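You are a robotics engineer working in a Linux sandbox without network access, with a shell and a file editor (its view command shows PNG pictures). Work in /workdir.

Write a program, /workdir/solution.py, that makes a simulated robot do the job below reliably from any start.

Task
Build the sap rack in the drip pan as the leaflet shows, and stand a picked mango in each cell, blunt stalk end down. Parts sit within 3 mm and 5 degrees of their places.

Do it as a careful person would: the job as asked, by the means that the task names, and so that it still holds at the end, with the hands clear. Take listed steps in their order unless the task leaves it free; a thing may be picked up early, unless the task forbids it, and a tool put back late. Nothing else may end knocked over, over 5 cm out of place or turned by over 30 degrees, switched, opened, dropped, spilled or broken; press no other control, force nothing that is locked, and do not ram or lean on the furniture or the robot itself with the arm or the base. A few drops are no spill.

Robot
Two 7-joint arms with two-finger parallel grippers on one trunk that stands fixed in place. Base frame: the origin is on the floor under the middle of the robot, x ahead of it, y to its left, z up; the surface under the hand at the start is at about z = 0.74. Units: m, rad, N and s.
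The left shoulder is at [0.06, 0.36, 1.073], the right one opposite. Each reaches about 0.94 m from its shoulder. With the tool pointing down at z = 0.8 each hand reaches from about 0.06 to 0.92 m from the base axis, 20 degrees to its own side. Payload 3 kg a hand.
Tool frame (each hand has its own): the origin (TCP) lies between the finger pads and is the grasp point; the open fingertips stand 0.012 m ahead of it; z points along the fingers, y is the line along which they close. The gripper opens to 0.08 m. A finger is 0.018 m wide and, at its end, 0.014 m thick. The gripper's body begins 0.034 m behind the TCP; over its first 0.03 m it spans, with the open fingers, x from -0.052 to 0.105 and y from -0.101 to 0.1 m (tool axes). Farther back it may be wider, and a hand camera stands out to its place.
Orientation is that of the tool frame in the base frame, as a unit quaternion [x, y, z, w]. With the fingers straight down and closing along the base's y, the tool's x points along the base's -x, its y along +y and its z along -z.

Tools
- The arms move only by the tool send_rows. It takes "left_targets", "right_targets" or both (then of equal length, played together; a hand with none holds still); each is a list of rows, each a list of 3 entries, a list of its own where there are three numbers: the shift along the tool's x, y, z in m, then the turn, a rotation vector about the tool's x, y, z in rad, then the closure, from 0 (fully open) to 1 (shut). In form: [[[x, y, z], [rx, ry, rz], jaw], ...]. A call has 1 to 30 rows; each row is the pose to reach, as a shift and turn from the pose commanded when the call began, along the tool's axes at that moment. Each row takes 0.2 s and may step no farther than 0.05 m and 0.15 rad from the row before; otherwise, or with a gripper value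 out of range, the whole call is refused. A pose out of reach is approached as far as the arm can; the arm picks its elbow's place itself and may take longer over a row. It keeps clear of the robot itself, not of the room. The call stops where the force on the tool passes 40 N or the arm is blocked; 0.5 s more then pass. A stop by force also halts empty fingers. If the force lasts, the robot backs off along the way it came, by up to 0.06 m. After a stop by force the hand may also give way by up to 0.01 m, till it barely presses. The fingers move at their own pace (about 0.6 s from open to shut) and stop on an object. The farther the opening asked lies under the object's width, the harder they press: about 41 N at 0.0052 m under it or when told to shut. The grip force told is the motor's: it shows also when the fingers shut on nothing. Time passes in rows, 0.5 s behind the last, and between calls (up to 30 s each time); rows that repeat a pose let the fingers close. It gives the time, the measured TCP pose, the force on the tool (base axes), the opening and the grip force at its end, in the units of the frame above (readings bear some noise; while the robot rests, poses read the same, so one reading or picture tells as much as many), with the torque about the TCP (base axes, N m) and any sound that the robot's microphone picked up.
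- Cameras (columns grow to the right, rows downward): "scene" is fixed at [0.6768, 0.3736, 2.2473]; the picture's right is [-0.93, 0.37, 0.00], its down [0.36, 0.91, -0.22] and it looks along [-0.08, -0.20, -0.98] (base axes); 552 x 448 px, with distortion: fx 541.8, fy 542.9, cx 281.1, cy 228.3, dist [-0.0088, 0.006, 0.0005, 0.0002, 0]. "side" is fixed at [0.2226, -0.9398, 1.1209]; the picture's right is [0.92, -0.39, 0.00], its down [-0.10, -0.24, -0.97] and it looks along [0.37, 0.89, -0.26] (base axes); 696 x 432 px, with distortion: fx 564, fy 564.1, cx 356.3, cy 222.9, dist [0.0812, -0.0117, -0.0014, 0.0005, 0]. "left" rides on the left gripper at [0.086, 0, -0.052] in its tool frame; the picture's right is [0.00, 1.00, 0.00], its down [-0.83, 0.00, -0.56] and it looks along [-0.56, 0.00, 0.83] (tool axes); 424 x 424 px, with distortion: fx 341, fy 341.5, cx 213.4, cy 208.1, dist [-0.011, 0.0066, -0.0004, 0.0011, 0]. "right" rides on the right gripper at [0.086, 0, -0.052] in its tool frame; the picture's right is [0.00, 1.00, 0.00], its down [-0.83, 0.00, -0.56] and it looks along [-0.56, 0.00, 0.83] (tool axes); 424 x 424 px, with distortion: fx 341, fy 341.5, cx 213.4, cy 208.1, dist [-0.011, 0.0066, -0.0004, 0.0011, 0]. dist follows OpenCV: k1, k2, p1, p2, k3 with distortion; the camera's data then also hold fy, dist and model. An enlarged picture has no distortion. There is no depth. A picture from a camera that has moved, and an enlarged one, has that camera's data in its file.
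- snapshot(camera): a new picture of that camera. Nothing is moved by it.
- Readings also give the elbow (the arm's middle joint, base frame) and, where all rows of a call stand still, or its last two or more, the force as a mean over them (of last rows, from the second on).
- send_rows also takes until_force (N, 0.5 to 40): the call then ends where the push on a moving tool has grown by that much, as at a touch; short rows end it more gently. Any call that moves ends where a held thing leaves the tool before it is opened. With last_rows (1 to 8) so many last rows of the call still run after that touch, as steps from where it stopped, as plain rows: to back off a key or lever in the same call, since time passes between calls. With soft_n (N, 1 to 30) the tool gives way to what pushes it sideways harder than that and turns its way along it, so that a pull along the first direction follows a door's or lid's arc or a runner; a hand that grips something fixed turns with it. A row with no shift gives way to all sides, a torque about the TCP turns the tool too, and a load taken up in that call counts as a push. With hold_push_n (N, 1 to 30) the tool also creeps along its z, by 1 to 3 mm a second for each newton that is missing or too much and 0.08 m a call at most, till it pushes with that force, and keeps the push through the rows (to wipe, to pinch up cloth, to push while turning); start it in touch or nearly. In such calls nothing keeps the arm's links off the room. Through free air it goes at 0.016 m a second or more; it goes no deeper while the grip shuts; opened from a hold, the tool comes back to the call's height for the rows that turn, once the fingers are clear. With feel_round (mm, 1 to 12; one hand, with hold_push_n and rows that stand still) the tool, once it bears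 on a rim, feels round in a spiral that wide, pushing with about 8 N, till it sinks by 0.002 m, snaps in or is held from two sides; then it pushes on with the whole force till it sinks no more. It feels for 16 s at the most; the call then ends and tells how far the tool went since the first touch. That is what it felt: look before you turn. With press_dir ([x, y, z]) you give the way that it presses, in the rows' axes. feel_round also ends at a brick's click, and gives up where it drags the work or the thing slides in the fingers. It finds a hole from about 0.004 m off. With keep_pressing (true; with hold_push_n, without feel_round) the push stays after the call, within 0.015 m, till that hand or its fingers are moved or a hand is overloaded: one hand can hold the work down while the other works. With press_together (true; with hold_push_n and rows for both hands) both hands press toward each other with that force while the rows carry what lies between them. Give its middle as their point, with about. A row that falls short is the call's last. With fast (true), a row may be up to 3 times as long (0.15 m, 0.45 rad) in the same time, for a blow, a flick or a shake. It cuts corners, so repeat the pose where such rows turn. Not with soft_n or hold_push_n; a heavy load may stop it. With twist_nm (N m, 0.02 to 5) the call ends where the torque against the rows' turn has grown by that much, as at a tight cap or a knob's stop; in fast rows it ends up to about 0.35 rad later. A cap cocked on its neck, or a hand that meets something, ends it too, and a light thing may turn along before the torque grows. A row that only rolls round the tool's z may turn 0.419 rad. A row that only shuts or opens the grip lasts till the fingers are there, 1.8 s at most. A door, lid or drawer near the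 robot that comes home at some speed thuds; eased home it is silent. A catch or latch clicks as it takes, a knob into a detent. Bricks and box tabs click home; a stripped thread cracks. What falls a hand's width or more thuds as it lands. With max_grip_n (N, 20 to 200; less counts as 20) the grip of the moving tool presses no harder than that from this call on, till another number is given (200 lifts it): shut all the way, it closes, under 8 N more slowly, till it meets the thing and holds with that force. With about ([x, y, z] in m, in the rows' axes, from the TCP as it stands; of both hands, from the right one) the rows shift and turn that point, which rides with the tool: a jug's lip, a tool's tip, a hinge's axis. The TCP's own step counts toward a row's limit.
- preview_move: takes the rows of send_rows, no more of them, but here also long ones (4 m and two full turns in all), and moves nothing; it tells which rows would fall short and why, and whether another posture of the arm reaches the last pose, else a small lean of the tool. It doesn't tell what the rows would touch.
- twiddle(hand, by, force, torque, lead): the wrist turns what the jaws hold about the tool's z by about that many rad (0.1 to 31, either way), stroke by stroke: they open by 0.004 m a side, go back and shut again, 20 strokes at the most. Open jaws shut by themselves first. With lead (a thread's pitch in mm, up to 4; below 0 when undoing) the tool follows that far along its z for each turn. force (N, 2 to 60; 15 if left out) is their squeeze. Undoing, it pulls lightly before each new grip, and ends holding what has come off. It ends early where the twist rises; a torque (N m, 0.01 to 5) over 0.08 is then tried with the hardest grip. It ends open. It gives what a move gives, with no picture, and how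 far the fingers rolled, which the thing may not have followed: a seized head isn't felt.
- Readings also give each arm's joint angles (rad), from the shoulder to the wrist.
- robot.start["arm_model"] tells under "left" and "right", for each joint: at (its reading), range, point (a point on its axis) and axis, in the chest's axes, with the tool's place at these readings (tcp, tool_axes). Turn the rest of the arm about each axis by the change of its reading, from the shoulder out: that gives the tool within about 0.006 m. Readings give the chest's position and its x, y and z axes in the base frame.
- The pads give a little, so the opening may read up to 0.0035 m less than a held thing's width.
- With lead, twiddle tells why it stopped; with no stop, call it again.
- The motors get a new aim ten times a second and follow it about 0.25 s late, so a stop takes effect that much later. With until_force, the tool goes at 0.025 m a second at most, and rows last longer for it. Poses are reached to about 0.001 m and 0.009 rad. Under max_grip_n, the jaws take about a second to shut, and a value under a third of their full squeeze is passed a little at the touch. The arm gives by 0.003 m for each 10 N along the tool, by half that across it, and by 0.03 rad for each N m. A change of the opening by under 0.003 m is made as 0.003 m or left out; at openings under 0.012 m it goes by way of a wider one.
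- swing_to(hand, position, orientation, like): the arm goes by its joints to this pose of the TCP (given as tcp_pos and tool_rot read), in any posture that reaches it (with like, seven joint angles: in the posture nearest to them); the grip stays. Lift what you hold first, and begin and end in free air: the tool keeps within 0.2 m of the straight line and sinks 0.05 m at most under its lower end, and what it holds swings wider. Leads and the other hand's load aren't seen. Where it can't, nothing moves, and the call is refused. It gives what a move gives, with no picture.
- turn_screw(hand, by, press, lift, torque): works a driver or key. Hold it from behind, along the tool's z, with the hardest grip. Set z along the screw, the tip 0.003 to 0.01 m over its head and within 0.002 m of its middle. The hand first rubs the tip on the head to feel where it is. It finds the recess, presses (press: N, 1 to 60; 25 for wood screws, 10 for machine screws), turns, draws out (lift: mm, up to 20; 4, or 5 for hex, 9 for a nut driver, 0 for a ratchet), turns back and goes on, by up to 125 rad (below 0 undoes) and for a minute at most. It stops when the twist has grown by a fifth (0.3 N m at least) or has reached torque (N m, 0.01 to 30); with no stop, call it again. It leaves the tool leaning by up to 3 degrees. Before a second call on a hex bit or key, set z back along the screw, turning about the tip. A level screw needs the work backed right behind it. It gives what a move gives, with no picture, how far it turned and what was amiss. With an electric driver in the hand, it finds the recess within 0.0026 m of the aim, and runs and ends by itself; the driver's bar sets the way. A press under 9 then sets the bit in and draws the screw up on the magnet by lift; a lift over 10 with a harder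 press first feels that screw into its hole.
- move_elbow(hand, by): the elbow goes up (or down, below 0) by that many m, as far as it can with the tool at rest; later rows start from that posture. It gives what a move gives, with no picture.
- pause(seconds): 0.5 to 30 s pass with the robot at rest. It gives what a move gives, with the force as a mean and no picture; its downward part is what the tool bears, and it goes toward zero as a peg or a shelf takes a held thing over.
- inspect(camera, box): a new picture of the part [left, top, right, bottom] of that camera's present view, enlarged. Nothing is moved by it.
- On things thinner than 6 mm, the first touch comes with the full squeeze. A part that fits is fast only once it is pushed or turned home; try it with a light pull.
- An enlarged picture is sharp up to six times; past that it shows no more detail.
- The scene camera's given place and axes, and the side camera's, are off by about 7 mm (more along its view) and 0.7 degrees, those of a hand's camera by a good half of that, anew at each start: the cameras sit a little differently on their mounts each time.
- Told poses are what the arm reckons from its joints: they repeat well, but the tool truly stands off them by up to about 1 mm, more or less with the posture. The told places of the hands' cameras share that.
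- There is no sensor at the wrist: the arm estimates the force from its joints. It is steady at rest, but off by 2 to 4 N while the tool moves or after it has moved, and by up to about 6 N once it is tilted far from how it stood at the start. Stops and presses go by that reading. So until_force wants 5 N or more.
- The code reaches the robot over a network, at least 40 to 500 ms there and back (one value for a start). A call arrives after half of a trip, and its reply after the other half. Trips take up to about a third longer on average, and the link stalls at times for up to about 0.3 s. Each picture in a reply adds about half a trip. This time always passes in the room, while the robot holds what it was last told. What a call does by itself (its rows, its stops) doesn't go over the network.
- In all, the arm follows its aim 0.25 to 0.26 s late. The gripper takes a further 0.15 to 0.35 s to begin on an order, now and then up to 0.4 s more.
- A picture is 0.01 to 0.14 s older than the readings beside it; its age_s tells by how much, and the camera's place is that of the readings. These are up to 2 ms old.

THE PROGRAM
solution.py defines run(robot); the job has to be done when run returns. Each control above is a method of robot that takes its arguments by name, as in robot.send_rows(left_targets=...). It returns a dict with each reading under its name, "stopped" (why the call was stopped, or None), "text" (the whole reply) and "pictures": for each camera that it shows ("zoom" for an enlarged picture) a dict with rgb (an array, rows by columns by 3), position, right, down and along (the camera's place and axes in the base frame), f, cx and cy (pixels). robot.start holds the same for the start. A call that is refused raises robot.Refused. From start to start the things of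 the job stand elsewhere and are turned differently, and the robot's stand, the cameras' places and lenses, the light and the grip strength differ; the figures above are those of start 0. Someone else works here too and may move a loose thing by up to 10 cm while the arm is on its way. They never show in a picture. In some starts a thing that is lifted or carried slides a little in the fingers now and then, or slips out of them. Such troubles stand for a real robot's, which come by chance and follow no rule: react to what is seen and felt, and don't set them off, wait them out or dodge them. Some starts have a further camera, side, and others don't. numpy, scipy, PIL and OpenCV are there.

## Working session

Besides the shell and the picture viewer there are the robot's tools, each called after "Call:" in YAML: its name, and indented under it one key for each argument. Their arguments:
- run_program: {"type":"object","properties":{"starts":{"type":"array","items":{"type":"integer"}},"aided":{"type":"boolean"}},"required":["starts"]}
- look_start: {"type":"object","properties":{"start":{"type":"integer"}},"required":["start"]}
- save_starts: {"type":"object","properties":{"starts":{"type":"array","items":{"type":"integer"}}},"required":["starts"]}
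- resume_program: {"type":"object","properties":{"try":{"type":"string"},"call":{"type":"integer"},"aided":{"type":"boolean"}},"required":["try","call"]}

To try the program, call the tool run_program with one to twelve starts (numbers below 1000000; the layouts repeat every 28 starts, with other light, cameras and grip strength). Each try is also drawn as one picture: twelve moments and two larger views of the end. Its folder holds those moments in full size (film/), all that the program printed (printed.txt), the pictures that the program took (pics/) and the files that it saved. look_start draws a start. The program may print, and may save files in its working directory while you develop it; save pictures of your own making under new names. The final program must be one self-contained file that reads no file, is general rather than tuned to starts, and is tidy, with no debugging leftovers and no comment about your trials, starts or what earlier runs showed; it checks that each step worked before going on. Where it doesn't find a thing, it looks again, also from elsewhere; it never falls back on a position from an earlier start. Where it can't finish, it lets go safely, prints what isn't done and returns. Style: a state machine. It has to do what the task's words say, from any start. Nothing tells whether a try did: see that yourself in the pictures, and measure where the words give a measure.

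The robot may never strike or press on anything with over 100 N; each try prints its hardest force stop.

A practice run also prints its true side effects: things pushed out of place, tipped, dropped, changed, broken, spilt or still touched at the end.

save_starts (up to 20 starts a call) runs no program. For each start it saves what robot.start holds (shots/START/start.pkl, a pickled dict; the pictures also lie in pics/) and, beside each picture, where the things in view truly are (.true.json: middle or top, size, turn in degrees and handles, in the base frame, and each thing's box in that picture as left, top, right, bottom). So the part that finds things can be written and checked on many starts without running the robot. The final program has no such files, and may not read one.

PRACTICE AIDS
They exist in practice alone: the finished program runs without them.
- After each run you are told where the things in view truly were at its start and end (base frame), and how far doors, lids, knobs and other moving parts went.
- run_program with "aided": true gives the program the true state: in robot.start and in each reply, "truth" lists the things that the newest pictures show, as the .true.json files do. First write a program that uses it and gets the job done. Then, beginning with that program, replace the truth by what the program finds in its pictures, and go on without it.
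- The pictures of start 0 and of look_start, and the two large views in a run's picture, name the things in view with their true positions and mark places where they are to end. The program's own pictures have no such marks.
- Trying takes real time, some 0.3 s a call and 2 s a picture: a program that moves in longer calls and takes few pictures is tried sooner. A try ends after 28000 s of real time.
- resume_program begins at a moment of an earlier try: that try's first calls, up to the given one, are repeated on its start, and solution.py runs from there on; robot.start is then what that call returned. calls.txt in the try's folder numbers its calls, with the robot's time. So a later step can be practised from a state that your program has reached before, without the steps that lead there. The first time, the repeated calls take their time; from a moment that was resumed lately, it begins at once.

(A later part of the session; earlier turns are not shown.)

```bash
cd /workdir && awk -F'[][]' '$2>=476 && $2<=482' runs/026_start6/debug.txt | grep "fit" | cut -c1-140; awk -F'[][]' '$2>=400 && $2<=470' runs/026_start8/debug.txt | grep -v "==\|drip pan" | cut -c1-140 | sed 's/stopped in.*//'
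```

```text
[482] fit434 drip pan share 0.75 moved [-0.11 -0.36 -0.18 -0.15 -0.11 -0.03] at [630.29  54.88 739.69] 156.8
[482] fit435 bearer rod share 0.65 moved [-0.21 -0.23 -0.97  0.03  0.2  -0.05] at [637.37  70.15 784.53] -23.3
[482] fit436 bearer rod share 0.65 moved [ 0.   -0.02 -0.04  0.03 -0.01 -0.  ] at [637.36  70.13 784.49] -23.3
[482] fit437 bearer rod share 0.79 moved [-0.45 -0.38 -0.15  0.02  0.09 -0.14] at [641.7   68.15 780.36] -23.4
[400] fit192 bearer rod share 0.63 moved [ 0.75  0.01  0.27  0.    0.13 -0.02] at [676.62 109.37 855.32] -82.3
[400] fit193 bearer rod share 0.65 moved [ 0.13 -0.    0.12  0.    0.08  0.  ] at [676.63 109.24 855.45] -82.3
[400] fit194 bearer rod share 0.23 moved [ 0.09  0.   -0.27  0.    0.06 -0.02] at [677.03 106.1  857.79] -82.7
[404] stopped: 
[404] left at [676.  110.5 817.2] F [-1.5  0.4  0.4] w 0.0066 g 44.2
[408] fit196 bearer rod share 0.43 moved [ 1.43  0.    0.82  0.    1.19 -0.01] at [676.92 109.12 856.47] -82.2
[408] fit197 bearer rod share 0.42 moved [ 0.57 -0.    0.33  0.    0.24  0.01] at [676.99 108.55 856.79] -82.2
[408] fit198 bearer rod share 0.58 moved [-0.7  -0.01 -0.48  0.    0.19  0.01] at [678.03 100.88 857.86] -82.3
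[412] left at [675.9 119.6 786.5] F [-0.5 -0.9 -0.1] w 0.0066 g 44.3
[413] left at [675.8 119.6 785.2] F [-0.4 -0.6 -1.1] w 0.0166 g 0.1
[414] left at [675.5 119.7 826.4] F [-0.2  1.4 -1.3] w 0.0166 g 0.0
[421] fit200 bearer rod share 0.45 moved [ 0.27  0.25 -0.54 -0.    1.52  0.07] at [677.3  108.91 784.  ] -81.9
[421] fit201 bearer rod share 0.60 moved [ 0.38  0.08 -0.33  0.01  0.83  0.04] at [677.44 108.56 783.67] -81.8
[421] fit202 bearer rod share 0.76 moved [ 0.    0.05 -2.71  0.   -0.52  0.08] at [676.76 111.77 776.83] -81.8
[421] OFFSEAT bearer rod None [ 1.09 -0.69 -8.07] [2.53 0.25]
[421] plan left bearer rod seat 0 cost 0.3 lean 0 x 0 camx -1.0 az -90 [ 0.31  0.52  0.08  1.75 -0.06  0.87 -1.01]
[422] left at [ 605.9  127.7 1010.6] F [ 0.   2.7 -2.5] w 0.0166 g 0.2
[425] fit204 bearer rod share 0.91 moved [ 0.03 -0.1   0.04  0.   -0.04  0.07] at [677.12 111.55 776.6 ] -81.7
[427] fit206 bearer rod share 0.89 moved [ 0.07 -0.08  0.74  0.   -1.76 -0.03] at [676.88 112.33 777.69] -81.7
[431] left at [677.  111.5 780.8] F [-0.5  0.6  1.3] w 0.0166 g 0.1
[435] left at [676.8 112.4 780.1] F [ 0.2  0.8 -0.4] w 0.0066 g 44.3
[436] left at [676.4 112.7 804.6] F [-0.7  1.5 -1.9] w 0.0066 g 43.7
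[440] right at [ 300.5 -580.3 1180.1] F [-0.5 -2.4 -0.6] w 0.08 g 0.0
[444] fit208 bearer rod share 0.51 moved [-0.64  0.   -0.04 -0.    0.17 -0.01] at [676.33 111.23 915.16] -82.0
[444] fit209 bearer rod share 0.51 moved [-0.16  0.   -0.14 -0.    0.11 -0.02] at [676.31 111.38 915.02] -82.0
[444] fit210 bearer rod share 0.37 moved [-0.33 -0.   -0.11  0.   -0.27  0.01] at [674.46 124.2  922.88] -82.1
[447] fit212 bearer rod share 0.50 moved [ 1.6   0.    0.17  0.    0.47 -0.01] at [677.04 108.99 854.78] -81.9
[447] fit213 bearer rod share 0.53 moved [ 0.3   0.    0.    0.    0.03 -0.  ] at [677.08 108.69 854.79] -81.9
[447] fit214 bearer rod share 0.52 moved [-0.51  0.    0.06  0.   -0.25 -0.  ] at [677.77 103.79 857.3 ] -81.9
[451] left at [676.7 111.1 787.4] F [ 0.6  0.7 -1.2] w 0.0066 g 44.1
[452] left at [676.6 111.1 787.2] F [ 0.4  0.7 -1. ] w 0.0166 g 0.1
[453] left at [676.6 111.7 827. ] F [ 1.4 -0.2 -1.7] w 0.0166 g 0.1
[460] fit216 bearer rod share 0.38 moved [ 0.17 -0.01 -0.41  0.    1.12 -0.11] at [676.49 109.99 784.2 ] -82.1
[460] fit217 bearer rod share 0.59 moved [ 1.27  0.01 -0.74 -0.01  1.26  0.02] at [676.68 108.75 783.44] -82.1
[460] fit218 bearer rod share 0.52 moved [ 0.18 -0.07 -1.43  0.06 -0.41 -0.03] at [676.14 112.52 778.18] -82.0
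[460] SEAT bearer rod 0 [-2.15 -0.35 -1.34] [2.38 0.2 ]
[460] plan left bearer rod seat 1 cost 1.4 lean 0 x 0 camx -1.0 az -90 [ 0.32  0.44  0.1   1.88 -0.06  0.82 -0.98]
[461] left at [ 606.5  127.5 1010.6] F [ 0.3  1.7 -2.6] w 0.0166 g 0.1
[465] fit219 rail rest share 0.87 moved [ 0.36 -0.22  0.    0.02  0.04  0.13] at [689.52 479.58 740.55] -108.0
[465] fit220 bearer rod share 0.77 moved [-0.09  0.2  -0.   -0.01 -0.03 -0.17] at [669.79 486.49 761.38] -108.1
[467] fit221 rail rest share 0.91 moved [-0.19  0.08  0.27 -0.02  0.06 -0.07] at [689.65 479.74 740.81] -108.1
[467] fit222 bearer rod share 0.58 moved [-0.74 -0.1  -0.02 -0.   -0.06  0.05] at [670.07 487.38 761.63] -108.1
```

```bash
cd /workdir; ls; wc -l src/*; cat src/a_head.py src/b_shapes.py
```

```text
build.sh
dev
pics
runs
shots
solution.py
src
start0
   99 src/a_head.py
  297 src/b_shapes.py
  372 src/c_vision.py
  276 src/d_arm.py
  320 src/e_room.py
  518 src/f_job.py
 1882 total
"""Build the sap rack in the drip pan and stand a mango in each cell, stalk end down.

The hand cameras measure everything by fitting edge models of the parts to their
pictures. A state machine (Job) takes the parts in the leaflet's order: end plates,
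bearer rods, side rails, dividers, mangoes.

Lengths are in metres, except in the drawings of the parts, which are in millimetres.
A pose is a 4 x 4 matrix.
"""
from contextlib import suppress
from dataclasses import dataclass, replace
from enum import Enum, auto
from functools import cache
from itertools import product

import cv2
import numpy as np
from scipy.interpolate import CubicSpline
from scipy.optimize import linear_sum_assignment
from scipy.spatial.transform import Rotation

MM = 1e-3
DEG = np.pi / 180
TABLE = 0.74
UP = np.array([0.0, 0.0, 1.0])


# ---------------------------------------------------------------- poses

def pose(rotation=np.eye(3), position=(0, 0, 0)):
    result = np.eye(4)
    result[:3, :3], result[:3, 3] = rotation, position
    return result


def shift(x=0.0, y=0.0, z=0.0):
    return pose(position=(x, y, z))


def turn(x=0.0, y=0.0, z=0.0):
    return pose(Rotation.from_rotvec([x, y, z]).as_matrix())


def level(x, y, z, yaw):
    return shift(x, y, z) @ turn(z=yaw)


def spun(frame, angle):
    """The pose turned about the vertical through its origin."""
    return pose((turn(z=angle) @ frame)[:3, :3], frame[:3, 3])


def inverse(frame):
    return pose(frame[:3, :3].T, -frame[:3, :3].T @ frame[:3, 3])


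def from_vector(vector):
    """The pose of a shift and a rotation vector."""
    return shift(*vector[:3]) @ turn(*vector[3:])


def to_vector(frame):
    return np.r_[frame[:3, 3], Rotation.from_matrix(frame[:3, :3]).as_rotvec()]


def gap(first, second):
    """Distance and angle between two poses."""
    vector = to_vector(inverse(first) @ second)
    return np.linalg.norm(vector[:3]), np.linalg.norm(vector[3:])


def apply(frame, points):
    return np.asarray(points) @ frame[:3, :3].T + frame[:3, 3]


def heading(frame):
    return np.arctan2(frame[1, 0], frame[0, 0])


def unit(vectors):
    return vectors / np.maximum(np.linalg.norm(vectors, axis=-1, keepdims=True), 1e-12)


def ramp(values, zero, one):
    return np.clip((values - zero) / (one - zero), 0, 1)


def grid(*axes):
    return np.array(list(product(*axes)), float)


def span(half, step):
    return np.arange(-round(half / step), round(half / step) + 1) * step


POINT_DOWN = turn(y=np.pi)
HALF_TURN = turn(z=np.pi)


# ---------------------------------------------------------------- drawings of the parts

class Shape:
    """Points on the edges of a one-coloured thing, and the blocks that hide what is behind it.

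    A sample is a point, the edge's direction and the normals on both its sides. One
    without a direction lies on a smooth surface and shows only on the outline. The `inner`
    samples have the thing's own colour on both sides, however it is seen.
    """

    def __init__(self, colour, samples, blocks=(), inner=()):
        self.outer = np.arange(len(samples) + len(inner)) < len(samples)
        samples = np.array([*samples, *inner], float).reshape(-1, 4, 3)
        self.colour = colour
        self.points, self.along = samples[:, 0] * MM, samples[:, 1]
        self.normals = samples[:, 2:]
        self.smooth = ~self.along.any(axis=1)
        self.blocks = np.array(blocks, float).reshape(-1, 3, 2) * MM

    def facing(self, eye):
        """Points, directions, outward normals and outline flags of the edges turned to the eye."""
        sight = unit(eye - self.points)
        front = np.einsum("nkj,nj->nk", self.normals, sight) > 0
        outline = front[:, 0] != front[:, 1]
        keep = outline | (front[:, 0] & ~self.smooth)
        outward = self.normals[keep].sum(axis=1)
        along = np.where(self.smooth[keep, None], unit(np.cross(outward, sight[keep])),
                         self.along[keep])
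        return self.points[keep], along, outward, (outline & self.outer)[keep]


def edge(start, end, first, second):
    start, end = np.array(start, float), np.array(end, float)
    count = int(np.clip(round(np.linalg.norm(end - start) / 2.5), 1, 50))
    return [(start + (end - start) * (i + 0.5) / count, unit(end - start), first, second)
            for i in range(count)]


def prism(profile, near, far):
    """Edge samples of an anticlockwise x-z profile drawn out along y."""
    corners = np.array(profile, float)
    sides = unit(np.roll(corners, -1, axis=0) - corners)
    normals = [(dz, 0, -dx) for dx, dz in sides]
    samples = []
    for i, ((x, z), (x2, z2)) in enumerate(zip(corners, np.roll(corners, -1, axis=0))):
        samples += edge((x, near, z), (x2, near, z2), normals[i], (0, -1, 0))
        samples += edge((x, far, z), (x2, far, z2), normals[i], (0, 1, 0))
        if sides[i - 1, 0] * sides[i, 1] > sides[i - 1, 1] * sides[i, 0]:
            samples += edge((x, near, z), (x, far, z), normals[i], normals[i - 1])
    return samples


def block_edges(x0, x1, y0, y1, z0, z1):
    return prism([(x0, z0), (x1, z0), (x1, z1), (x0, z1)], y0, y1)


def lathe(stations, radii, centres=0.0, flatness=1.0, around=32):
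    """Smooth samples of a body of elliptic sections along x."""
    angle = np.linspace(0, 2 * np.pi, around, endpoint=False)
    stations, radii, centres = (np.broadcast_to(v, np.shape(stations))[:, None]
                                for v in (stations, radii, centres))
    skin = np.stack([stations + 0 * angle, centres + radii * np.cos(angle),
                     flatness * radii * np.sin(angle)], axis=-1)
    normal = unit(np.cross(np.roll(skin, -1, 1) - np.roll(skin, 1, 1), np.gradient(skin, axis=0)))
    pairs = [(skin, np.roll(skin, 1, 1), normal, np.roll(normal, 1, 1)),
             (skin[1:], skin[:-1], normal[1:], normal[:-1])]
    return [sample for a, b, first, second in pairs
            for sample in np.stack([(a + b) / 2, 0 * a, first, second], axis=2).reshape(-1, 4, 3)]


def slotted(colour, half, height, top=(), bottom=()):
    """A 5 mm plate with chamfered slots (place, width, depth); the origin is under its middle."""
    profile, cuts = [(-half, 0)], []
    for x, width, depth in sorted(bottom):
        a, b = x - width / 2, x + width / 2
        profile += [(a - 2, 0), (a, 2), (a, depth), (b, depth), (b, 2), (b + 2, 0)]
        cuts.append((a, b, depth, height))
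    profile += [(half, 0), (half, height)]
    for x, width, depth in sorted(top, reverse=True):
        a, b, foot = x - width / 2, x + width / 2, height - depth
        profile += [(b + 2, height), (b, height - 2), (b, foot),
                    (a, foot), (a, height - 2), (a - 2, height)]
        cuts.append((a, b, 0, foot))
    profile.append((-half, height))
    blocks, x = [], -half
    for a, b, z0, z1 in sorted(cuts):
        blocks += [(x, a, -2.5, 2.5, 0, height), (a, b, -2.5, 2.5, z0, z1)]
        x = b
    blocks.append((x, half, -2.5, 2.5, 0, height))
    return Shape(colour, prism(profile, -2.5, 2.5), blocks)


def rod_shape():
    samples = lathe(np.linspace(-140, 140, 57), 3.85, around=24)
    for side in (-1, 1):
        samples += lathe(np.array([143.5, 145.5])[::side] * side, 7, around=24)
        for x, face in ((142.5, -1), (146.5, 1)):
            for angle in np.linspace(0, 2 * np.pi, 36, endpoint=False):
                c, s = np.cos(angle), np.sin(angle)
                samples.append(((side * x, 7 * c, 7 * s), (0, -s, c), (0, c, s), (side * face, 0, 0)))
    return Shape("steel", samples, [(-146, 146, -2.9, 2.9, -2.9, 2.9),
                                   (-146.5, -142.5, -5, 5, -5, 5), (142.5, 146.5, -5, 5, -5, 5)])


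def mango_shape(squash=1.0):
    """A mango; its x points to the stalk, and a grip squashes it along y."""
    widths = [0, 6.1, 12.1, 17.6, 22.1, 25.4, 27.3, 28.1, 27.3, 24.0, 17.8, 9.5, 0]
    angle = np.linspace(0.04, np.pi - 0.04, 48)
    stations = -59.1 * np.cos(angle)
    radii = CubicSpline(np.linspace(0, np.pi, len(widths)), widths)(angle)
    centres = np.polyval([-1.62, 2.19, -6.03, 0, 1.5], stations / 55)
    return Shape("green", lathe(stations, squash * radii, squash * centres, 0.862 / squash, around=40),
                 [(-48, 52, -14, 6, -8, 8), (-28, 42, -17, 17, -13, 13), (-8, 28, -22, 24, -9, 9),
                  (-8, 28, -10, 12, -20, 20)])


def pan_shapes():
    samples, blocks = [], []
    for x in (-138, 138):
        samples += prism([(x + 2.9, 3), (x + 10, 3), (x + 10, 26), (x + 4.9, 26), (x + 2.9, 24)], -53, 53)
        samples += prism([(x - 10, 3), (x - 2.9, 3), (x - 2.9, 24), (x - 4.9, 26), (x - 10, 26)], -53, 53)
        stops = [(x - 10, x + 10, 53, 58.7, 3, 21.5), (x - 10, x + 10, -58.7, -53, 3, 21.5)]
        samples += [sample for stop in stops for sample in block_edges(*stop)]
        blocks += stops + [(x + 2.9, x + 10, -53, 53, 3, 26), (x - 10, x - 2.9, -53, 53, 3, 26)]
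    tops = [sample for sample in samples if sample[0][2] > 8]
    outside = [abs(abs(x) - 138) > 9.9 or abs(y) > 58.6 for (x, y, _), *_ in tops]
    sockets = Shape("dark", [sample for sample, outer in zip(tops, outside) if outer], blocks,
                    [sample for sample, outer in zip(tops, outside) if not outer])
    rim, inner_rim, walls = [], [], []
    for side in (-1, 1):
        for out, along, far, half in (((side, 0, 0), (0, 1, 0), 164.7, 65.8), ((0, side, 0), (1, 0, 0), 65.8, 164.7)):
            out, along = np.array(out), np.array(along)
            ends = np.array([far * out + end * half * along + 16 * UP for end in (-1, 1)])
            rim += edge(*ends, 9 * UP, out - 9 * UP)
            inner_rim += edge(*ends - 2.4 * out, UP, -out)
            walls.append(np.sort([ends[0], ends[1] - 2.4 * out - 16 * UP], axis=0).T)
    return [sockets, Shape("grey", rim, walls, inner_rim)]


def finger_shape(opening):
    """The black pads as the hand's camera sees them, in the tool frame."""
    to_camera = np.array([1, 0, -0.6])
    samples, blocks = [], []
    for side in (-1, 1):
        y = opening / MM / 2
        for start, end, outward in (((8.7, 8.5, 9.18), (8.55, 2.2, 9.16), (1, 0, 1)),
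                                    ((-8, 6.6, -6.5), (-8, 1.2, -6.5), (-1, 0, -1)),
                                    ((8.7, 9.47, 7), (8.67, 9.38, -4), (0, 1, 0))):
            a, b = ((np.add(p, (0, y, 0))) * (1, side, 1) for p in (start, end))
            samples += [(a + (b - a) * f, unit(b - a), 9 * to_camera,
                         np.multiply(outward, (1, side, 1)) - 9 * to_camera)
                        for f in np.linspace(0, 1, 12)]
        blocks += [(-9.5, 9.5, *sorted((side * y, side * (y + 15.5))), -7.5, 11.5),
                   (-11, 11, *sorted((side * (y + 7), side * (y + 27))), -36, -7)]
    return Shape("dark", samples), Shape("dark", [], blocks)


HAND_BLOCKS = np.array([(-21, 21, -102, 102, -107, -33), (-54, -19, -18, 18, -82, -43),
                        (19, 112, -18, 18, -97, -45), (-46, 46, -46, 46, -290, -105)]).reshape(-1, 3, 2) * MM


def slab(x0, x1, y0, y1, z0, z1, frame=np.eye(4), rounding=0.0):
    """An obstacle: the frame of its middle, its half sizes and a radius all round."""
    low, high = np.array([x0, y0, z0]) * MM, np.array([x1, y1, z1]) * MM
    return frame @ shift(*(low + high) / 2), (high - low) / 2, rounding * MM


def ball(x, y, z, radius):
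    return slab(x, x, y, y, z, z, rounding=radius)


@dataclass(eq=False)
class Kind:
    """What is known of a sort of thing, in its own frame."""
    name: str
    pieces: list                # (shape, pose) for the cameras
    slabs: list                 # its bulk, for keeping clear of it
    seats: list = ()            # its places in the pan's frame
    entry: float = 0.0          # the height over its seat at which it first meets the rack
    grip_height: float = 0.0    # where the fingers take it
    thickness: float = 5 * MM

    @property
    def corners(self):
        return np.concatenate([apply(frame, grid(*[(-h - radius, h + radius) for h in half]))
                               for frame, half, radius in self.slabs])

    @property
    def balls(self):
        """Centres and radii of balls that fill it."""
        rows = []
        for frame, half, radius in self.slabs:
            steps = [np.linspace(-h, h, int(2 * h / 0.025) + 2) if h > 0.008 else [0] for h in half]
            rows += [(*p, radius + half.min()) for p in apply(frame, grid(*steps))]
        return np.array(rows)


def whole(*shapes):
    return [(shape, np.eye(4)) for shape in shapes]


FLOOR = 5 * MM
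RACK_TOP = FLOOR + 95 * MM
CELL = 69 * MM
LEAFLET_LEAN = turn(x=-36 * DEG)

PLATE = Kind("end plate",
             whole(slotted("pale", 52, 95, top=[(-34.5, 6, 18), (-17, 9, 60), (17, 9, 60), (34.5, 6, 18)])),
             [slab(-52, 52, -2.5, 2.5, 0, 95)],
             [level(x * CELL, 0, FLOOR, 90 * DEG) for x in (-2, 2)],
             entry=23 * MM, grip_height=84 * MM)
ROD = Kind("bearer rod", whole(rod_shape()), [slab(-142.5, 142.5, 0, 0, 0, 0, rounding=4)],
           [shift(0, y * MM, FLOOR + 39 * MM) for y in (-17, 17)],
           entry=62 * MM, grip_height=2.5 * MM, thickness=8 * MM)
RAIL = Kind("side rail",
            whole(slotted("blue", 152, 36, top=[(x, 6, 18) for x in (-69, 0, 69)],
                          bottom=[(-138, 6, 18), (138, 6, 18)])),
            [slab(-152, 152, -2.5, 2.5, 0, 36)],
            [shift(0, y * CELL, RACK_TOP - 36 * MM) for y in (-0.5, 0.5)],
            entry=36 * MM, grip_height=28 * MM)
DIVIDER = Kind("cell divider", whole(slotted("orange", 52, 36, bottom=[(-34.5, 6, 18), (34.5, 6, 18)])),
               [slab(-52, 52, -2.5, 2.5, 0, 36)],
               [level(x * CELL, 0, RACK_TOP - 36 * MM, 90 * DEG) for x in (-1, 0, 1)],
               entry=36 * MM, grip_height=28 * MM)
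MANGO = Kind("mango", whole(mango_shape()),
             [ball(-46, -5, 0, 13.5), ball(-31, -1, 0, 20), ball(-12, 1, 0, 24.5),
              ball(10, 1.5, 0, 27), ball(31, 0, 0, 26)],
             [shift(x * CELL, 0, FLOOR + 98.5 * MM) @ turn(y=90 * DEG) for x in (-1.5, -0.5, 0.5, 1.5)],
             entry=62 * MM, thickness=51.8 * MM)
GRIPPED_MANGO = replace(MANGO, pieces=whole(mango_shape(squash=0.955)))
PAN = Kind("drip pan", whole(*pan_shapes()),
           [slab(-165, 165, -66, 66, 0, 16), slab(128, 148, -59, 59, 0, 26), slab(-148, -128, -59, 59, 0, 26)])
STAND = Kind("plate stand", [], [slab(-35, 35, -105, 105, 0, 8), slab(-28, -12, -105, 105, 0, 20),
                                 slab(12, 28, -105, 105, 0, 20)])
REST = Kind("rail rest", [], [slab(-116, -100, -82, 82, 0, 22), slab(100, 116, -82, 82, 0, 22),
                              slab(-116, 116, -11, 11, 0, 8)])
LEAFLET = Kind("leaflet",
               [(Shape("pale", [s for s in block_edges(-210, 210, 0, 1, 0, 328) if s[0][2] < 120]),
                 LEAFLET_LEAN)],
               [slab(-210, 210, 0, 200, 0, 328, LEAFLET_LEAN, 3), slab(-1500, 1500, 215, 500, 0, 1500)])

PITCH = 42 * MM
STORES = {STAND: [(kind, shift(0, (i - 2) * PITCH, 8 * MM))
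                  for i, kind in enumerate([PLATE] * 2 + [DIVIDER] * 3)],
          REST: [(kind, shift(0, (i - 1.5) * PITCH, 21 * MM if kind is ROD else 8 * MM))
                 for i, kind in enumerate([ROD] * 2 + [RAIL] * 2)]}
FIXTURES = [PAN, STAND, REST, LEAFLET]
LEAFLET_ORDER = [PLATE, ROD, RAIL, DIVIDER, MANGO]


def lying_mango(x, y, yaw, flipped):
    return level(x, y, TABLE + 23.5 * MM, yaw) @ turn(y=-6.2 * DEG) @ turn(x=np.pi * flipped)


def laid_down(frame):
    """The pose at rest on the table of a mango that was about at this one."""
    return lying_mango(*frame[:2, 3], heading(frame), frame[2, 2] < 0)


class Body:
    """A thing in the room. Its frame is its pose on its base: a body, an arm or none.

    `seat` is the number of its place in the rack, once it has been seen to sit there.
    """

    def __init__(self, kind, frame, base=None):
        self.kind, self.frame, self.base = kind, frame, base
        self.riders = []
        self.seat = None

    def rebase(self, base):
        place = self.pose
        if self.base is not None:
            self.base.riders.remove(self)
        self.base = base
        if base is not None:
            base.riders.append(self)
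        self.pose = place

    @property
    def pose(self):
        return self.frame if self.base is None else self.base.pose @ self.frame

    @pose.setter
    def pose(self, place):
        self.frame = place if self.base is None else inverse(self.base.pose) @ place

    def pieces(self, without=()):
        """Its shapes and those of the bodies that ride on it, in its own frame."""
        return self.kind.pieces + [(shape, rider.frame @ local) for rider in self.riders
                                   if rider not in without for shape, local in rider.kind.pieces]

    @property
    def corners(self):
        return np.concatenate([apply(body.pose, body.kind.corners) for body in [self] + self.riders])
```

```bash
cd /workdir; cat src/c_vision.py
```

```text
# ---------------------------------------------------------------- seeing

WOOD_CHROMA = np.array([0.18, -0.21])


def chroma(rgb):
    logs = np.log(rgb + 8)
    return logs[..., ::2] - logs[..., 1:2]


def colour_cast(pictures):
    """How far a camera's colours are off, judged by the wood that fills most of its pictures."""
    values = np.concatenate([chroma(cv2.blur(p["rgb"].astype(np.float32), (3, 3))).reshape(-1, 2)
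                             for p in pictures])
    warmth = values[:, 0] - values[:, 1]
    low, high = np.percentile(warmth, (45, 85))
    return np.median(values[(warmth > low) & (warmth < high)], axis=0) - WOOD_CHROMA


def lookup(image, pixels):
    """The image's values at an array of pixel places."""
    places = pixels.reshape(len(pixels), -1, 2).astype(np.float32)
    values = cv2.remap(image, places, None, cv2.INTER_LINEAR, borderMode=cv2.BORDER_REPLICATE)
    return values.reshape(pixels.shape[:-1] + image.shape[2:])


class View:
    """A picture of a hand's camera, with a map of the likelihood of each colour."""

    def __init__(self, picture, arm):
        self.arm, self.opening = arm, arm.opening
        self.told = self.tool = arm.pose
        self.hands = [(arm.pose, finger_shape(arm.opening)[1].blocks),
                      (arm.other.pose, finger_shape(arm.other.opening)[1].blocks),
                      (arm.other.pose, HAND_BLOCKS)]
        self.picture = picture
        self.focal = picture["f"]
        self.centre = np.array([picture["cx"], picture["cy"]]) - 0.3
        self.rgb = cv2.GaussianBlur(picture["rgb"].astype(np.float32), (0, 0), 0.8)
        self.classify()

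    def classify(self):
        red, blue = np.moveaxis(chroma(self.rgb) - self.arm.cast, -1, 0)
        warm, green, light = (red - blue) / 2, -(red + blue) / 2, self.rgb.mean(axis=2)
        grey = ramp(warm, 0.15, 0.09) * ramp(warm, -0.2, -0.12) * ramp(green, 0.14, 0.08)
        maps = dict(orange=ramp(warm, 0.32, 0.44), green=ramp(green, 0.08, 0.17),
                    blue=ramp(warm, -0.1, -0.26) * ramp(green, 0.16, 0.08),
                    grey=grey, steel=grey, pale=grey * ramp(light, 50, 70), dark=grey * ramp(light, 125, 50))
        self.maps = {name: values.astype(np.float32) for name, values in maps.items()}

    @property
    def camera(self):
        return self.tool @ self.arm.mount

    def place_of(self, body):
        """The body's pose at the time of this picture."""
        return self.tool @ body.frame if body.base is self.arm else body.pose

    def project(self, points):
        """Pixels and depths."""
        local = apply(inverse(self.camera), points)
        depth = np.maximum(local[..., 2], 1e-3)
        return local[..., :2] / depth[..., None] * self.focal + self.centre, depth

    def holds(self, pixels):
        return ((pixels > 3) & (pixels < np.array(self.rgb.shape[1::-1]) - 4)).all(axis=-1)

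    def screens(self, bodies):
        """The (pose, blocks) of all that can hide something in this picture."""
        found = list(self.hands)
        for body in bodies:
            found += [(self.place_of(body) @ local, shape.blocks)
                      for shape, local in body.kind.pieces if len(shape.blocks)]
        return found

    def hidden(self, points, screens):
        covered = np.zeros(len(points), bool)
        for frame, blocks in screens:
            back = inverse(frame)
            start = apply(back, points)
            way = apply(back, self.camera[:3, 3]) - start + 1e-9
            bounds = np.stack([blocks[..., 0].min(axis=0), blocks[..., 1].max(axis=0)], axis=-1)
            near = np.flatnonzero(rays_hit(start, way, bounds[None]) & ~covered)
            covered[near] = rays_hit(start[near], way[near], blocks)
        return covered

    def edges(self, shape, frame, screens):
        """Visible samples: points, pixels, outward normals, outline flags, weights, pixels per m."""
        points, along, outward, outline = shape.facing(apply(inverse(frame), self.camera[:3, 3]))
        world = apply(frame, points)
        pixels, depth = self.project(world)
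        along, outward = (self.project(apply(frame, points + 1e-4 * way))[0] - pixels
                          for way in (along, unit(outward)))
        scale = self.focal / depth
        weight = np.minimum(np.linalg.norm(along, axis=1) / (1e-4 * scale), 1)
        normal = unit(along[:, ::-1] * (1, -1))
        normal[(normal * outward).sum(axis=1) < 0] *= -1
        keep = self.holds(pixels) & (depth > 0.02) & (weight > 0.15)
        keep[keep] = ~self.hidden(world[keep], screens)
        return [a[keep] for a in (world, pixels, normal, outline, weight, scale)]

    def match(self, shape, frame, screens, reach):
        """Look across each visible sample, about `reach` far, for an edge of the shape's colour."""
        points, pixels, normal, outline, weight, scale = self.edges(shape, frame, screens)
        if not len(points):
            return None
        spread = np.maximum(reach * scale, 1.5)
        steps = span(min(1.5 * spread.max(), 60) + 3, 1.0)
        line = pixels[:, None] + steps[:, None] * normal[:, None]
        sideways = normal[:, None, ::-1] * (1, -1)
        profile = sum(lookup(self.rgb, line + k * sideways) for k in (-1.5, 0, 1.5)) / 3
        colour = lookup(self.maps[shape.colour], line)
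        if shape.colour == "steel":     # it mirrors the table at its rim, and differs only in hue
            profile = np.dstack([profile, 80 * colour])
        slope = np.linalg.norm(np.gradient(profile, axis=1), axis=2)
        inside, outside = np.roll(colour, 2, axis=1), np.roll(colour, -2, axis=1)
        evidence = np.where(outline[:, None], inside * (1 - 0.5 * outside), 0.7 * inside * outside)
        peak = (slope >= np.roll(slope, 1, 1)) & (slope > np.roll(slope, -1, 1)) & (slope > 2)
        peak[:, :2] = peak[:, -2:] = False
        merit = peak * slope / (slope + 10) * (0.1 + evidence)
        rows = np.arange(len(points))
        best = (merit * np.exp(-0.5 * (steps / spread[:, None]) ** 2)).argmax(axis=1)
        best = np.clip(best, 1, len(steps) - 2)
        before, at, after = (slope[rows, best + k] for k in (-1, 0, 1))
        fraction = 0.5 * (before - after) / np.minimum(before - 2 * at + after, -1e-6)
        miss = steps[best] + np.clip(fraction, -0.5, 0.5)
        tolerance = np.maximum(0.5 * reach * scale, 0.6)
        good = peak[rows, best] & (evidence[rows, best] > 0.25) & (abs(miss) < 2 * tolerance)
        camera = inverse(self.camera)
        local = apply(camera, points)
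        pull = np.c_[normal, -(normal * local[:, :2]).sum(axis=1) / local[:, 2]] * scale[:, None]
        return Match(points, pull @ camera[:3, :3], miss,
                     merit[rows, best] * np.sqrt(weight) / (1 + (miss / tolerance) ** 2) ** 2,
                     weight * outline * (0.2 if shape.colour == "steel" else 1), good)


def rays_hit(start, way, blocks):
    """Whether a block lies on the way from each start, leaving out its first bit."""
    enter = (blocks[None, :, :, 0] + 0.15 * MM - start[:, None]) / way[:, None]
    leave = (blocks[None, :, :, 1] - 0.15 * MM - start[:, None]) / way[:, None]
    first, last = np.minimum(enter, leave).max(axis=2), np.maximum(enter, leave).min(axis=2)
    return (np.minimum(last, 1) > np.maximum(first, 2.2 * MM / np.linalg.norm(way, axis=1)[:, None])).any(axis=1)


@dataclass
class Match:
    points: np.ndarray
    pull: np.ndarray        # pixels across the edge for each metre that a point moves
    miss: np.ndarray        # pixels from the sample to the edge found
    weight: np.ndarray
    outline: np.ndarray     # how much of the outline each sample stands for
    confirmed: np.ndarray   # whether it lies on an edge of the right colour

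    def slopes(self, frame):
        """How the samples move across their edges with a small motion in this frame."""
        pull = self.pull @ frame[:3, :3]
        return np.c_[pull, np.cross(apply(inverse(frame), self.points), pull)]


def leeway(x, y, z, roll, pitch, yaw):
    """Standard deviations of a pose along its own axes, from millimetres and degrees."""
    return np.array([x * MM, y * MM, z * MM, roll * DEG, pitch * DEG, yaw * DEG])


ON_TABLE = leeway(10, 10, 0.4, 0.1, 0.1, 5)
ARM_ERROR = leeway(0.2, 0.2, 0.2, 0.04, 0.04, 0.06)
OTHER_ARM_ERROR = leeway(1, 1, 1, 0.15, 0.15, 0.15)
MOUNT_ERROR = leeway(4, 4, 8, 0.5, 0.5, 0.5)
COARSE = (4, 3, 2, 1.2, 0.8, 0.6)
ROUGH = (15, 12, 9, 6) + COARSE
FINE = (1.5, 1, 0.7, 0.5)


def fit(free, views, scene, reaches=COARSE, calibrate=False):
    """Move the bodies in `free` (body: leeway) so that their edges lie on those in the views.

    With `calibrate`, the camera's mount is fitted too, with the fingers as a further target.
    Gives for each body the share of its visible outline that was confirmed, along its worst axis.
    """
    bodies, arm = list(free), views[0].arm
    stations = [next(i for i, other in enumerate(views) if gap(other.told, view.told)[0] < MM)
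                for view in views]
    sigma = np.concatenate([*free.values(), *[ARM_ERROR if view.arm is arm else OTHER_ARM_ERROR for view in views],
                            MOUNT_ERROR if calibrate else np.full(6, 1e-9)])
    state = np.zeros(len(sigma))
    for view in views:
        view.tool = view.told
    start, mount = [body.frame for body in bodies], arm.mount
    scene = list(scene) + [b for body in bodies for b in [body] + body.riders if b not in scene]
    for reach in reaches:
        normal, gradient = np.diag(sigma ** -2), -state / sigma ** 2
        seen, confirmed = np.zeros((2, len(bodies), 3))

        def add(match, *terms):
            slopes = np.zeros((len(match.miss), len(state)))
            for block, frame, sign in terms:
                slopes[:, 6 * block:6 * block + 6] = sign * match.slopes(frame)
            weighted = slopes.T * match.weight
            normal[:] += weighted @ slopes
            gradient[:] += weighted @ match.miss

        for view, station in zip(views, stations):
            screens, tool = view.screens(scene), view.tool
            lens = (len(bodies) + len(views), view.camera, -1)
            for i, body in enumerate(bodies):
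                place = view.place_of(body)
                terms = [(i, place, 1), lens]
                if body.base is not view.arm:
                    terms.append((len(bodies) + station, tool, -1))
                for shape, local in body.pieces(without=bodies):
                    match = view.match(shape, place @ local, screens, reach * MM)
                    if match:
                        add(match, *terms)
                        telling = match.outline[:, None] * unit(match.pull @ place[:3, :3]) ** 2
                        seen[i] += telling.sum(axis=0)
                        confirmed[i] += telling[match.confirmed].sum(axis=0)
            match = calibrate and view.match(finger_shape(view.opening)[0], tool, [], reach * MM / 3)
            if match:
                match.weight *= 0.2
                add(match, lens)
        state += np.linalg.solve(normal, gradient)
        blocks = state.reshape(-1, 6)
        for body, frame, step in zip(bodies, start, blocks):
            body.frame = frame @ from_vector(step)
        for view, station in zip(views, stations):
            view.tool = view.told @ from_vector(blocks[len(bodies) + station])
        arm.mount = mount @ from_vector(blocks[-1])
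    overall = confirmed.sum(axis=1) / np.maximum(seen.sum(axis=1), 15)
    return dict(zip(bodies, np.minimum(overall, ((confirmed + 3) / (seen + 3)).min(axis=1))))


def search(body, places, views, scene):
    """Put the body where its colours stand out most, and give that contrast, from 0 to 1.

    `places` are frames, shifts for each of them (both in the base frame) and the blur to look with.
    """
    frames, shifts, blur = places
    others = [other for other in scene if other is not body and other.base is not body]
    scores = np.zeros((len(frames), len(shifts)))
    counts = np.zeros(len(frames))
    for view in views:
        screens, softened = view.screens(others), {}
        for i, frame in enumerate(frames):
            own = [(frame @ local, shape.blocks) for shape, local in body.pieces() if len(shape.blocks)]
            for shape, local in body.pieces():
                points, _, normal, outline, weight, scale = view.edges(shape, frame @ local, screens + own)
                chosen = np.flatnonzero(outline)
                if not len(chosen):
                    continue
                stride = len(chosen) // 50 + 1
                chosen = chosen[::stride]
                if shape.colour not in softened:
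                    width = max(0.5 * blur * np.median(scale), 0.5)
                    softened[shape.colour] = cv2.GaussianBlur(view.maps[shape.colour], (0, 0), width)
                colour = softened[shape.colour]
                pixels = view.project(points[chosen] + shifts[:, None])[0]
                across = normal[chosen] * np.maximum(blur * scale[chosen], 1.5)[:, None]
                contrast = (lookup(colour, pixels - across) - lookup(colour, pixels + across))
                scores[i] += stride * (contrast * view.holds(pixels)) @ weight[chosen]
                counts[i] += stride * weight[chosen].sum()
    scores /= np.maximum(counts, 0.7 * counts.max() + 1)[:, None]
    i, j = np.unravel_index(scores.argmax(), scores.shape)
    body.pose = shift(*shifts[j]) @ frames[i]
    return scores[i, j]


def nearby(body, distance, angle, step):
    """Frames, shifts and blur to search for the body slid over the table and turned about the vertical."""
    place = body.pose
    radius = np.linalg.norm(body.corners[:, :2] - place[:2, 3], axis=1).max()
    frames = [spun(place, a) for a in span(angle, 1.5 * step / min(radius, 0.2))]
    return frames, grid(span(distance, step), span(distance, step), [0]), max(0.8 * step, 1.5 * MM)


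def slid(body, pivot, along, up, angle):
    """The same for the body slid and turned between two faces, which lie across the pivot's y."""
    frames = [pivot @ turn(y=a) @ inverse(pivot) @ body.pose for a in span(angle, 3 * DEG)]
    return frames, grid(span(along, 2.5 * MM), [0], span(up, 2.5 * MM)) @ pivot[:3, :3].T, 2 * MM


def leaning(body):
    """The same for a mango that leans in its cell."""
    foot = shift(*body.pose[:3, 3] - 0.035 * UP)
    frames = [foot @ turn(x, y) @ inverse(foot) @ body.pose for x, y in grid(*[span(21 * DEG, 7 * DEG)] * 2)]
    return frames, grid(*[span(4 * MM, 2 * MM)] * 3), 2 * MM


def best_fit(body, freedom, frames, views, scene):
    """Fit the body starting from each of the frames and keep the best. Gives its share."""
    results = []
    for body.frame in frames:
        results.append((fit({body: freedom}, views, scene)[body], body.frame))
    share, body.frame = max(results, key=lambda result: result[0])
    return share


def trace(body, freedom, places, views, scene):
    """Fit the body where it is thought to be; if that leaves doubt, search the other places too."""
    share = fit({body: freedom}, views, scene)[body]
    if share < 0.75:
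        first = body.frame
        search(body, places, views, scene)
        share = best_fit(body, freedom, [first, body.frame], views, scene)
    return share


class TableMap:
    """The views laid flat over the table, to find things by their footprints."""
    STEP = 3 * MM
    X, Y = np.arange(0.15, 1.15, STEP), np.arange(-0.7, 0.7, STEP)

    def __init__(self, views):
        self.views = views
        self.cells = np.stack(np.meshgrid(self.X, self.Y, [0.0]), axis=-1)[:, :, 0]

    def layer(self, colour, height):
        total, count = 0, 0
        for view in self.views:
            points = self.cells + (0, 0, TABLE + height)
            pixels, depth = view.project(points)
            inside = view.holds(pixels) & (depth > 0.05)
            inside[inside] = ~view.hidden(points[inside], view.screens([]))
            total, count = total + inside * lookup(view.maps[colour], pixels), count + inside
        return (total / np.maximum(count, 1)).astype(np.float32)

    def find(self, footprint, height, count, yaws, apart=0.04):
        """The best places (x, y, yaw) for a footprint: rectangles (colour, weight, x0, x1, y0, y1)."""
        colours = {row[0] for row in footprint}
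        layers = {colour: self.layer(colour, height) for colour in colours}
        reach = np.hypot(*np.abs([row[2:] for row in footprint]).reshape(-1, 2, 2).max(axis=(0, 2)))
        x, y = np.meshgrid(*[span(reach, self.STEP / MM)] * 2)
        scores = []
        for yaw in yaws:
            u, v = x * np.cos(yaw) + y * np.sin(yaw), y * np.cos(yaw) - x * np.sin(yaw)
            kernels = dict.fromkeys(colours, 0)
            for colour, weight, x0, x1, y0, y1 in footprint:
                inside = (u > x0) & (u < x1) & (v > y0) & (v < y1)
                kernels[colour] = kernels[colour] + weight * inside / inside.sum()
            scores.append(sum(cv2.filter2D(layers[colour], -1, kernel.astype(np.float32),
                                           borderType=cv2.BORDER_CONSTANT)
                              for colour, kernel in kernels.items()))
        best, which = np.max(scores, axis=0), np.argmax(scores, axis=0)
        places = []
        while len(places) < count and best.max() > 0.15:
            cell = np.unravel_index(best.argmax(), best.shape)
            places.append((*self.cells[cell][:2], yaws[which[cell]]))
            best[np.linalg.norm(self.cells - self.cells[cell], axis=-1) < apart] = 0
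        return places


def island(colour, half_x, half_y, y=0, margin=14, weight=1.0):
    """A footprint: a patch of a colour with none of it round about."""
    share = half_x * half_y / ((half_x + margin) * (half_y + margin))
    return [(colour, weight / (1 - share), -half_x, half_x, y - half_y, y + half_y),
            (colour, -weight / (1 - share), -half_x - margin, half_x + margin,
             y - half_y - margin, y + half_y + margin)]


FOOTPRINTS = {
    PAN: (island("grey", 165, 66) + [("dark", 0.25, x - 10, x + 10, -55, 55) for x in (-138, 138)]
          + [("dark", -0.5, -110, 110, -50, 50)], 12 * MM),
    STAND: ([row for y in (0, 42, 84) for row in island("orange", 52, 8, y, weight=1 / 3)]
            + [("pale", 0.3, -52, 52, -95, -35)], 30 * MM),
    REST: ([row for y in (21, 63) for row in island("blue", 152, 8, y, weight=0.5)]
           + [("grey", 0.2, -140, 140, y - 5, y + 5) for y in (-63, -21)], 26 * MM),
    LEAFLET: ([("pale", 1, -205, 205, 0, 45), ("pale", -0.6, -210, 210, -35, 0),
               ("pale", -0.2, -260, -215, 0, 30), ("pale", -0.2, 215, 260, 0, 30)], 0.0),
    MANGO: (island("green", 50, 23, margin=10), 25 * MM),
    ROD: (island("grey", 140, 4, margin=9), 7 * MM),
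}
```

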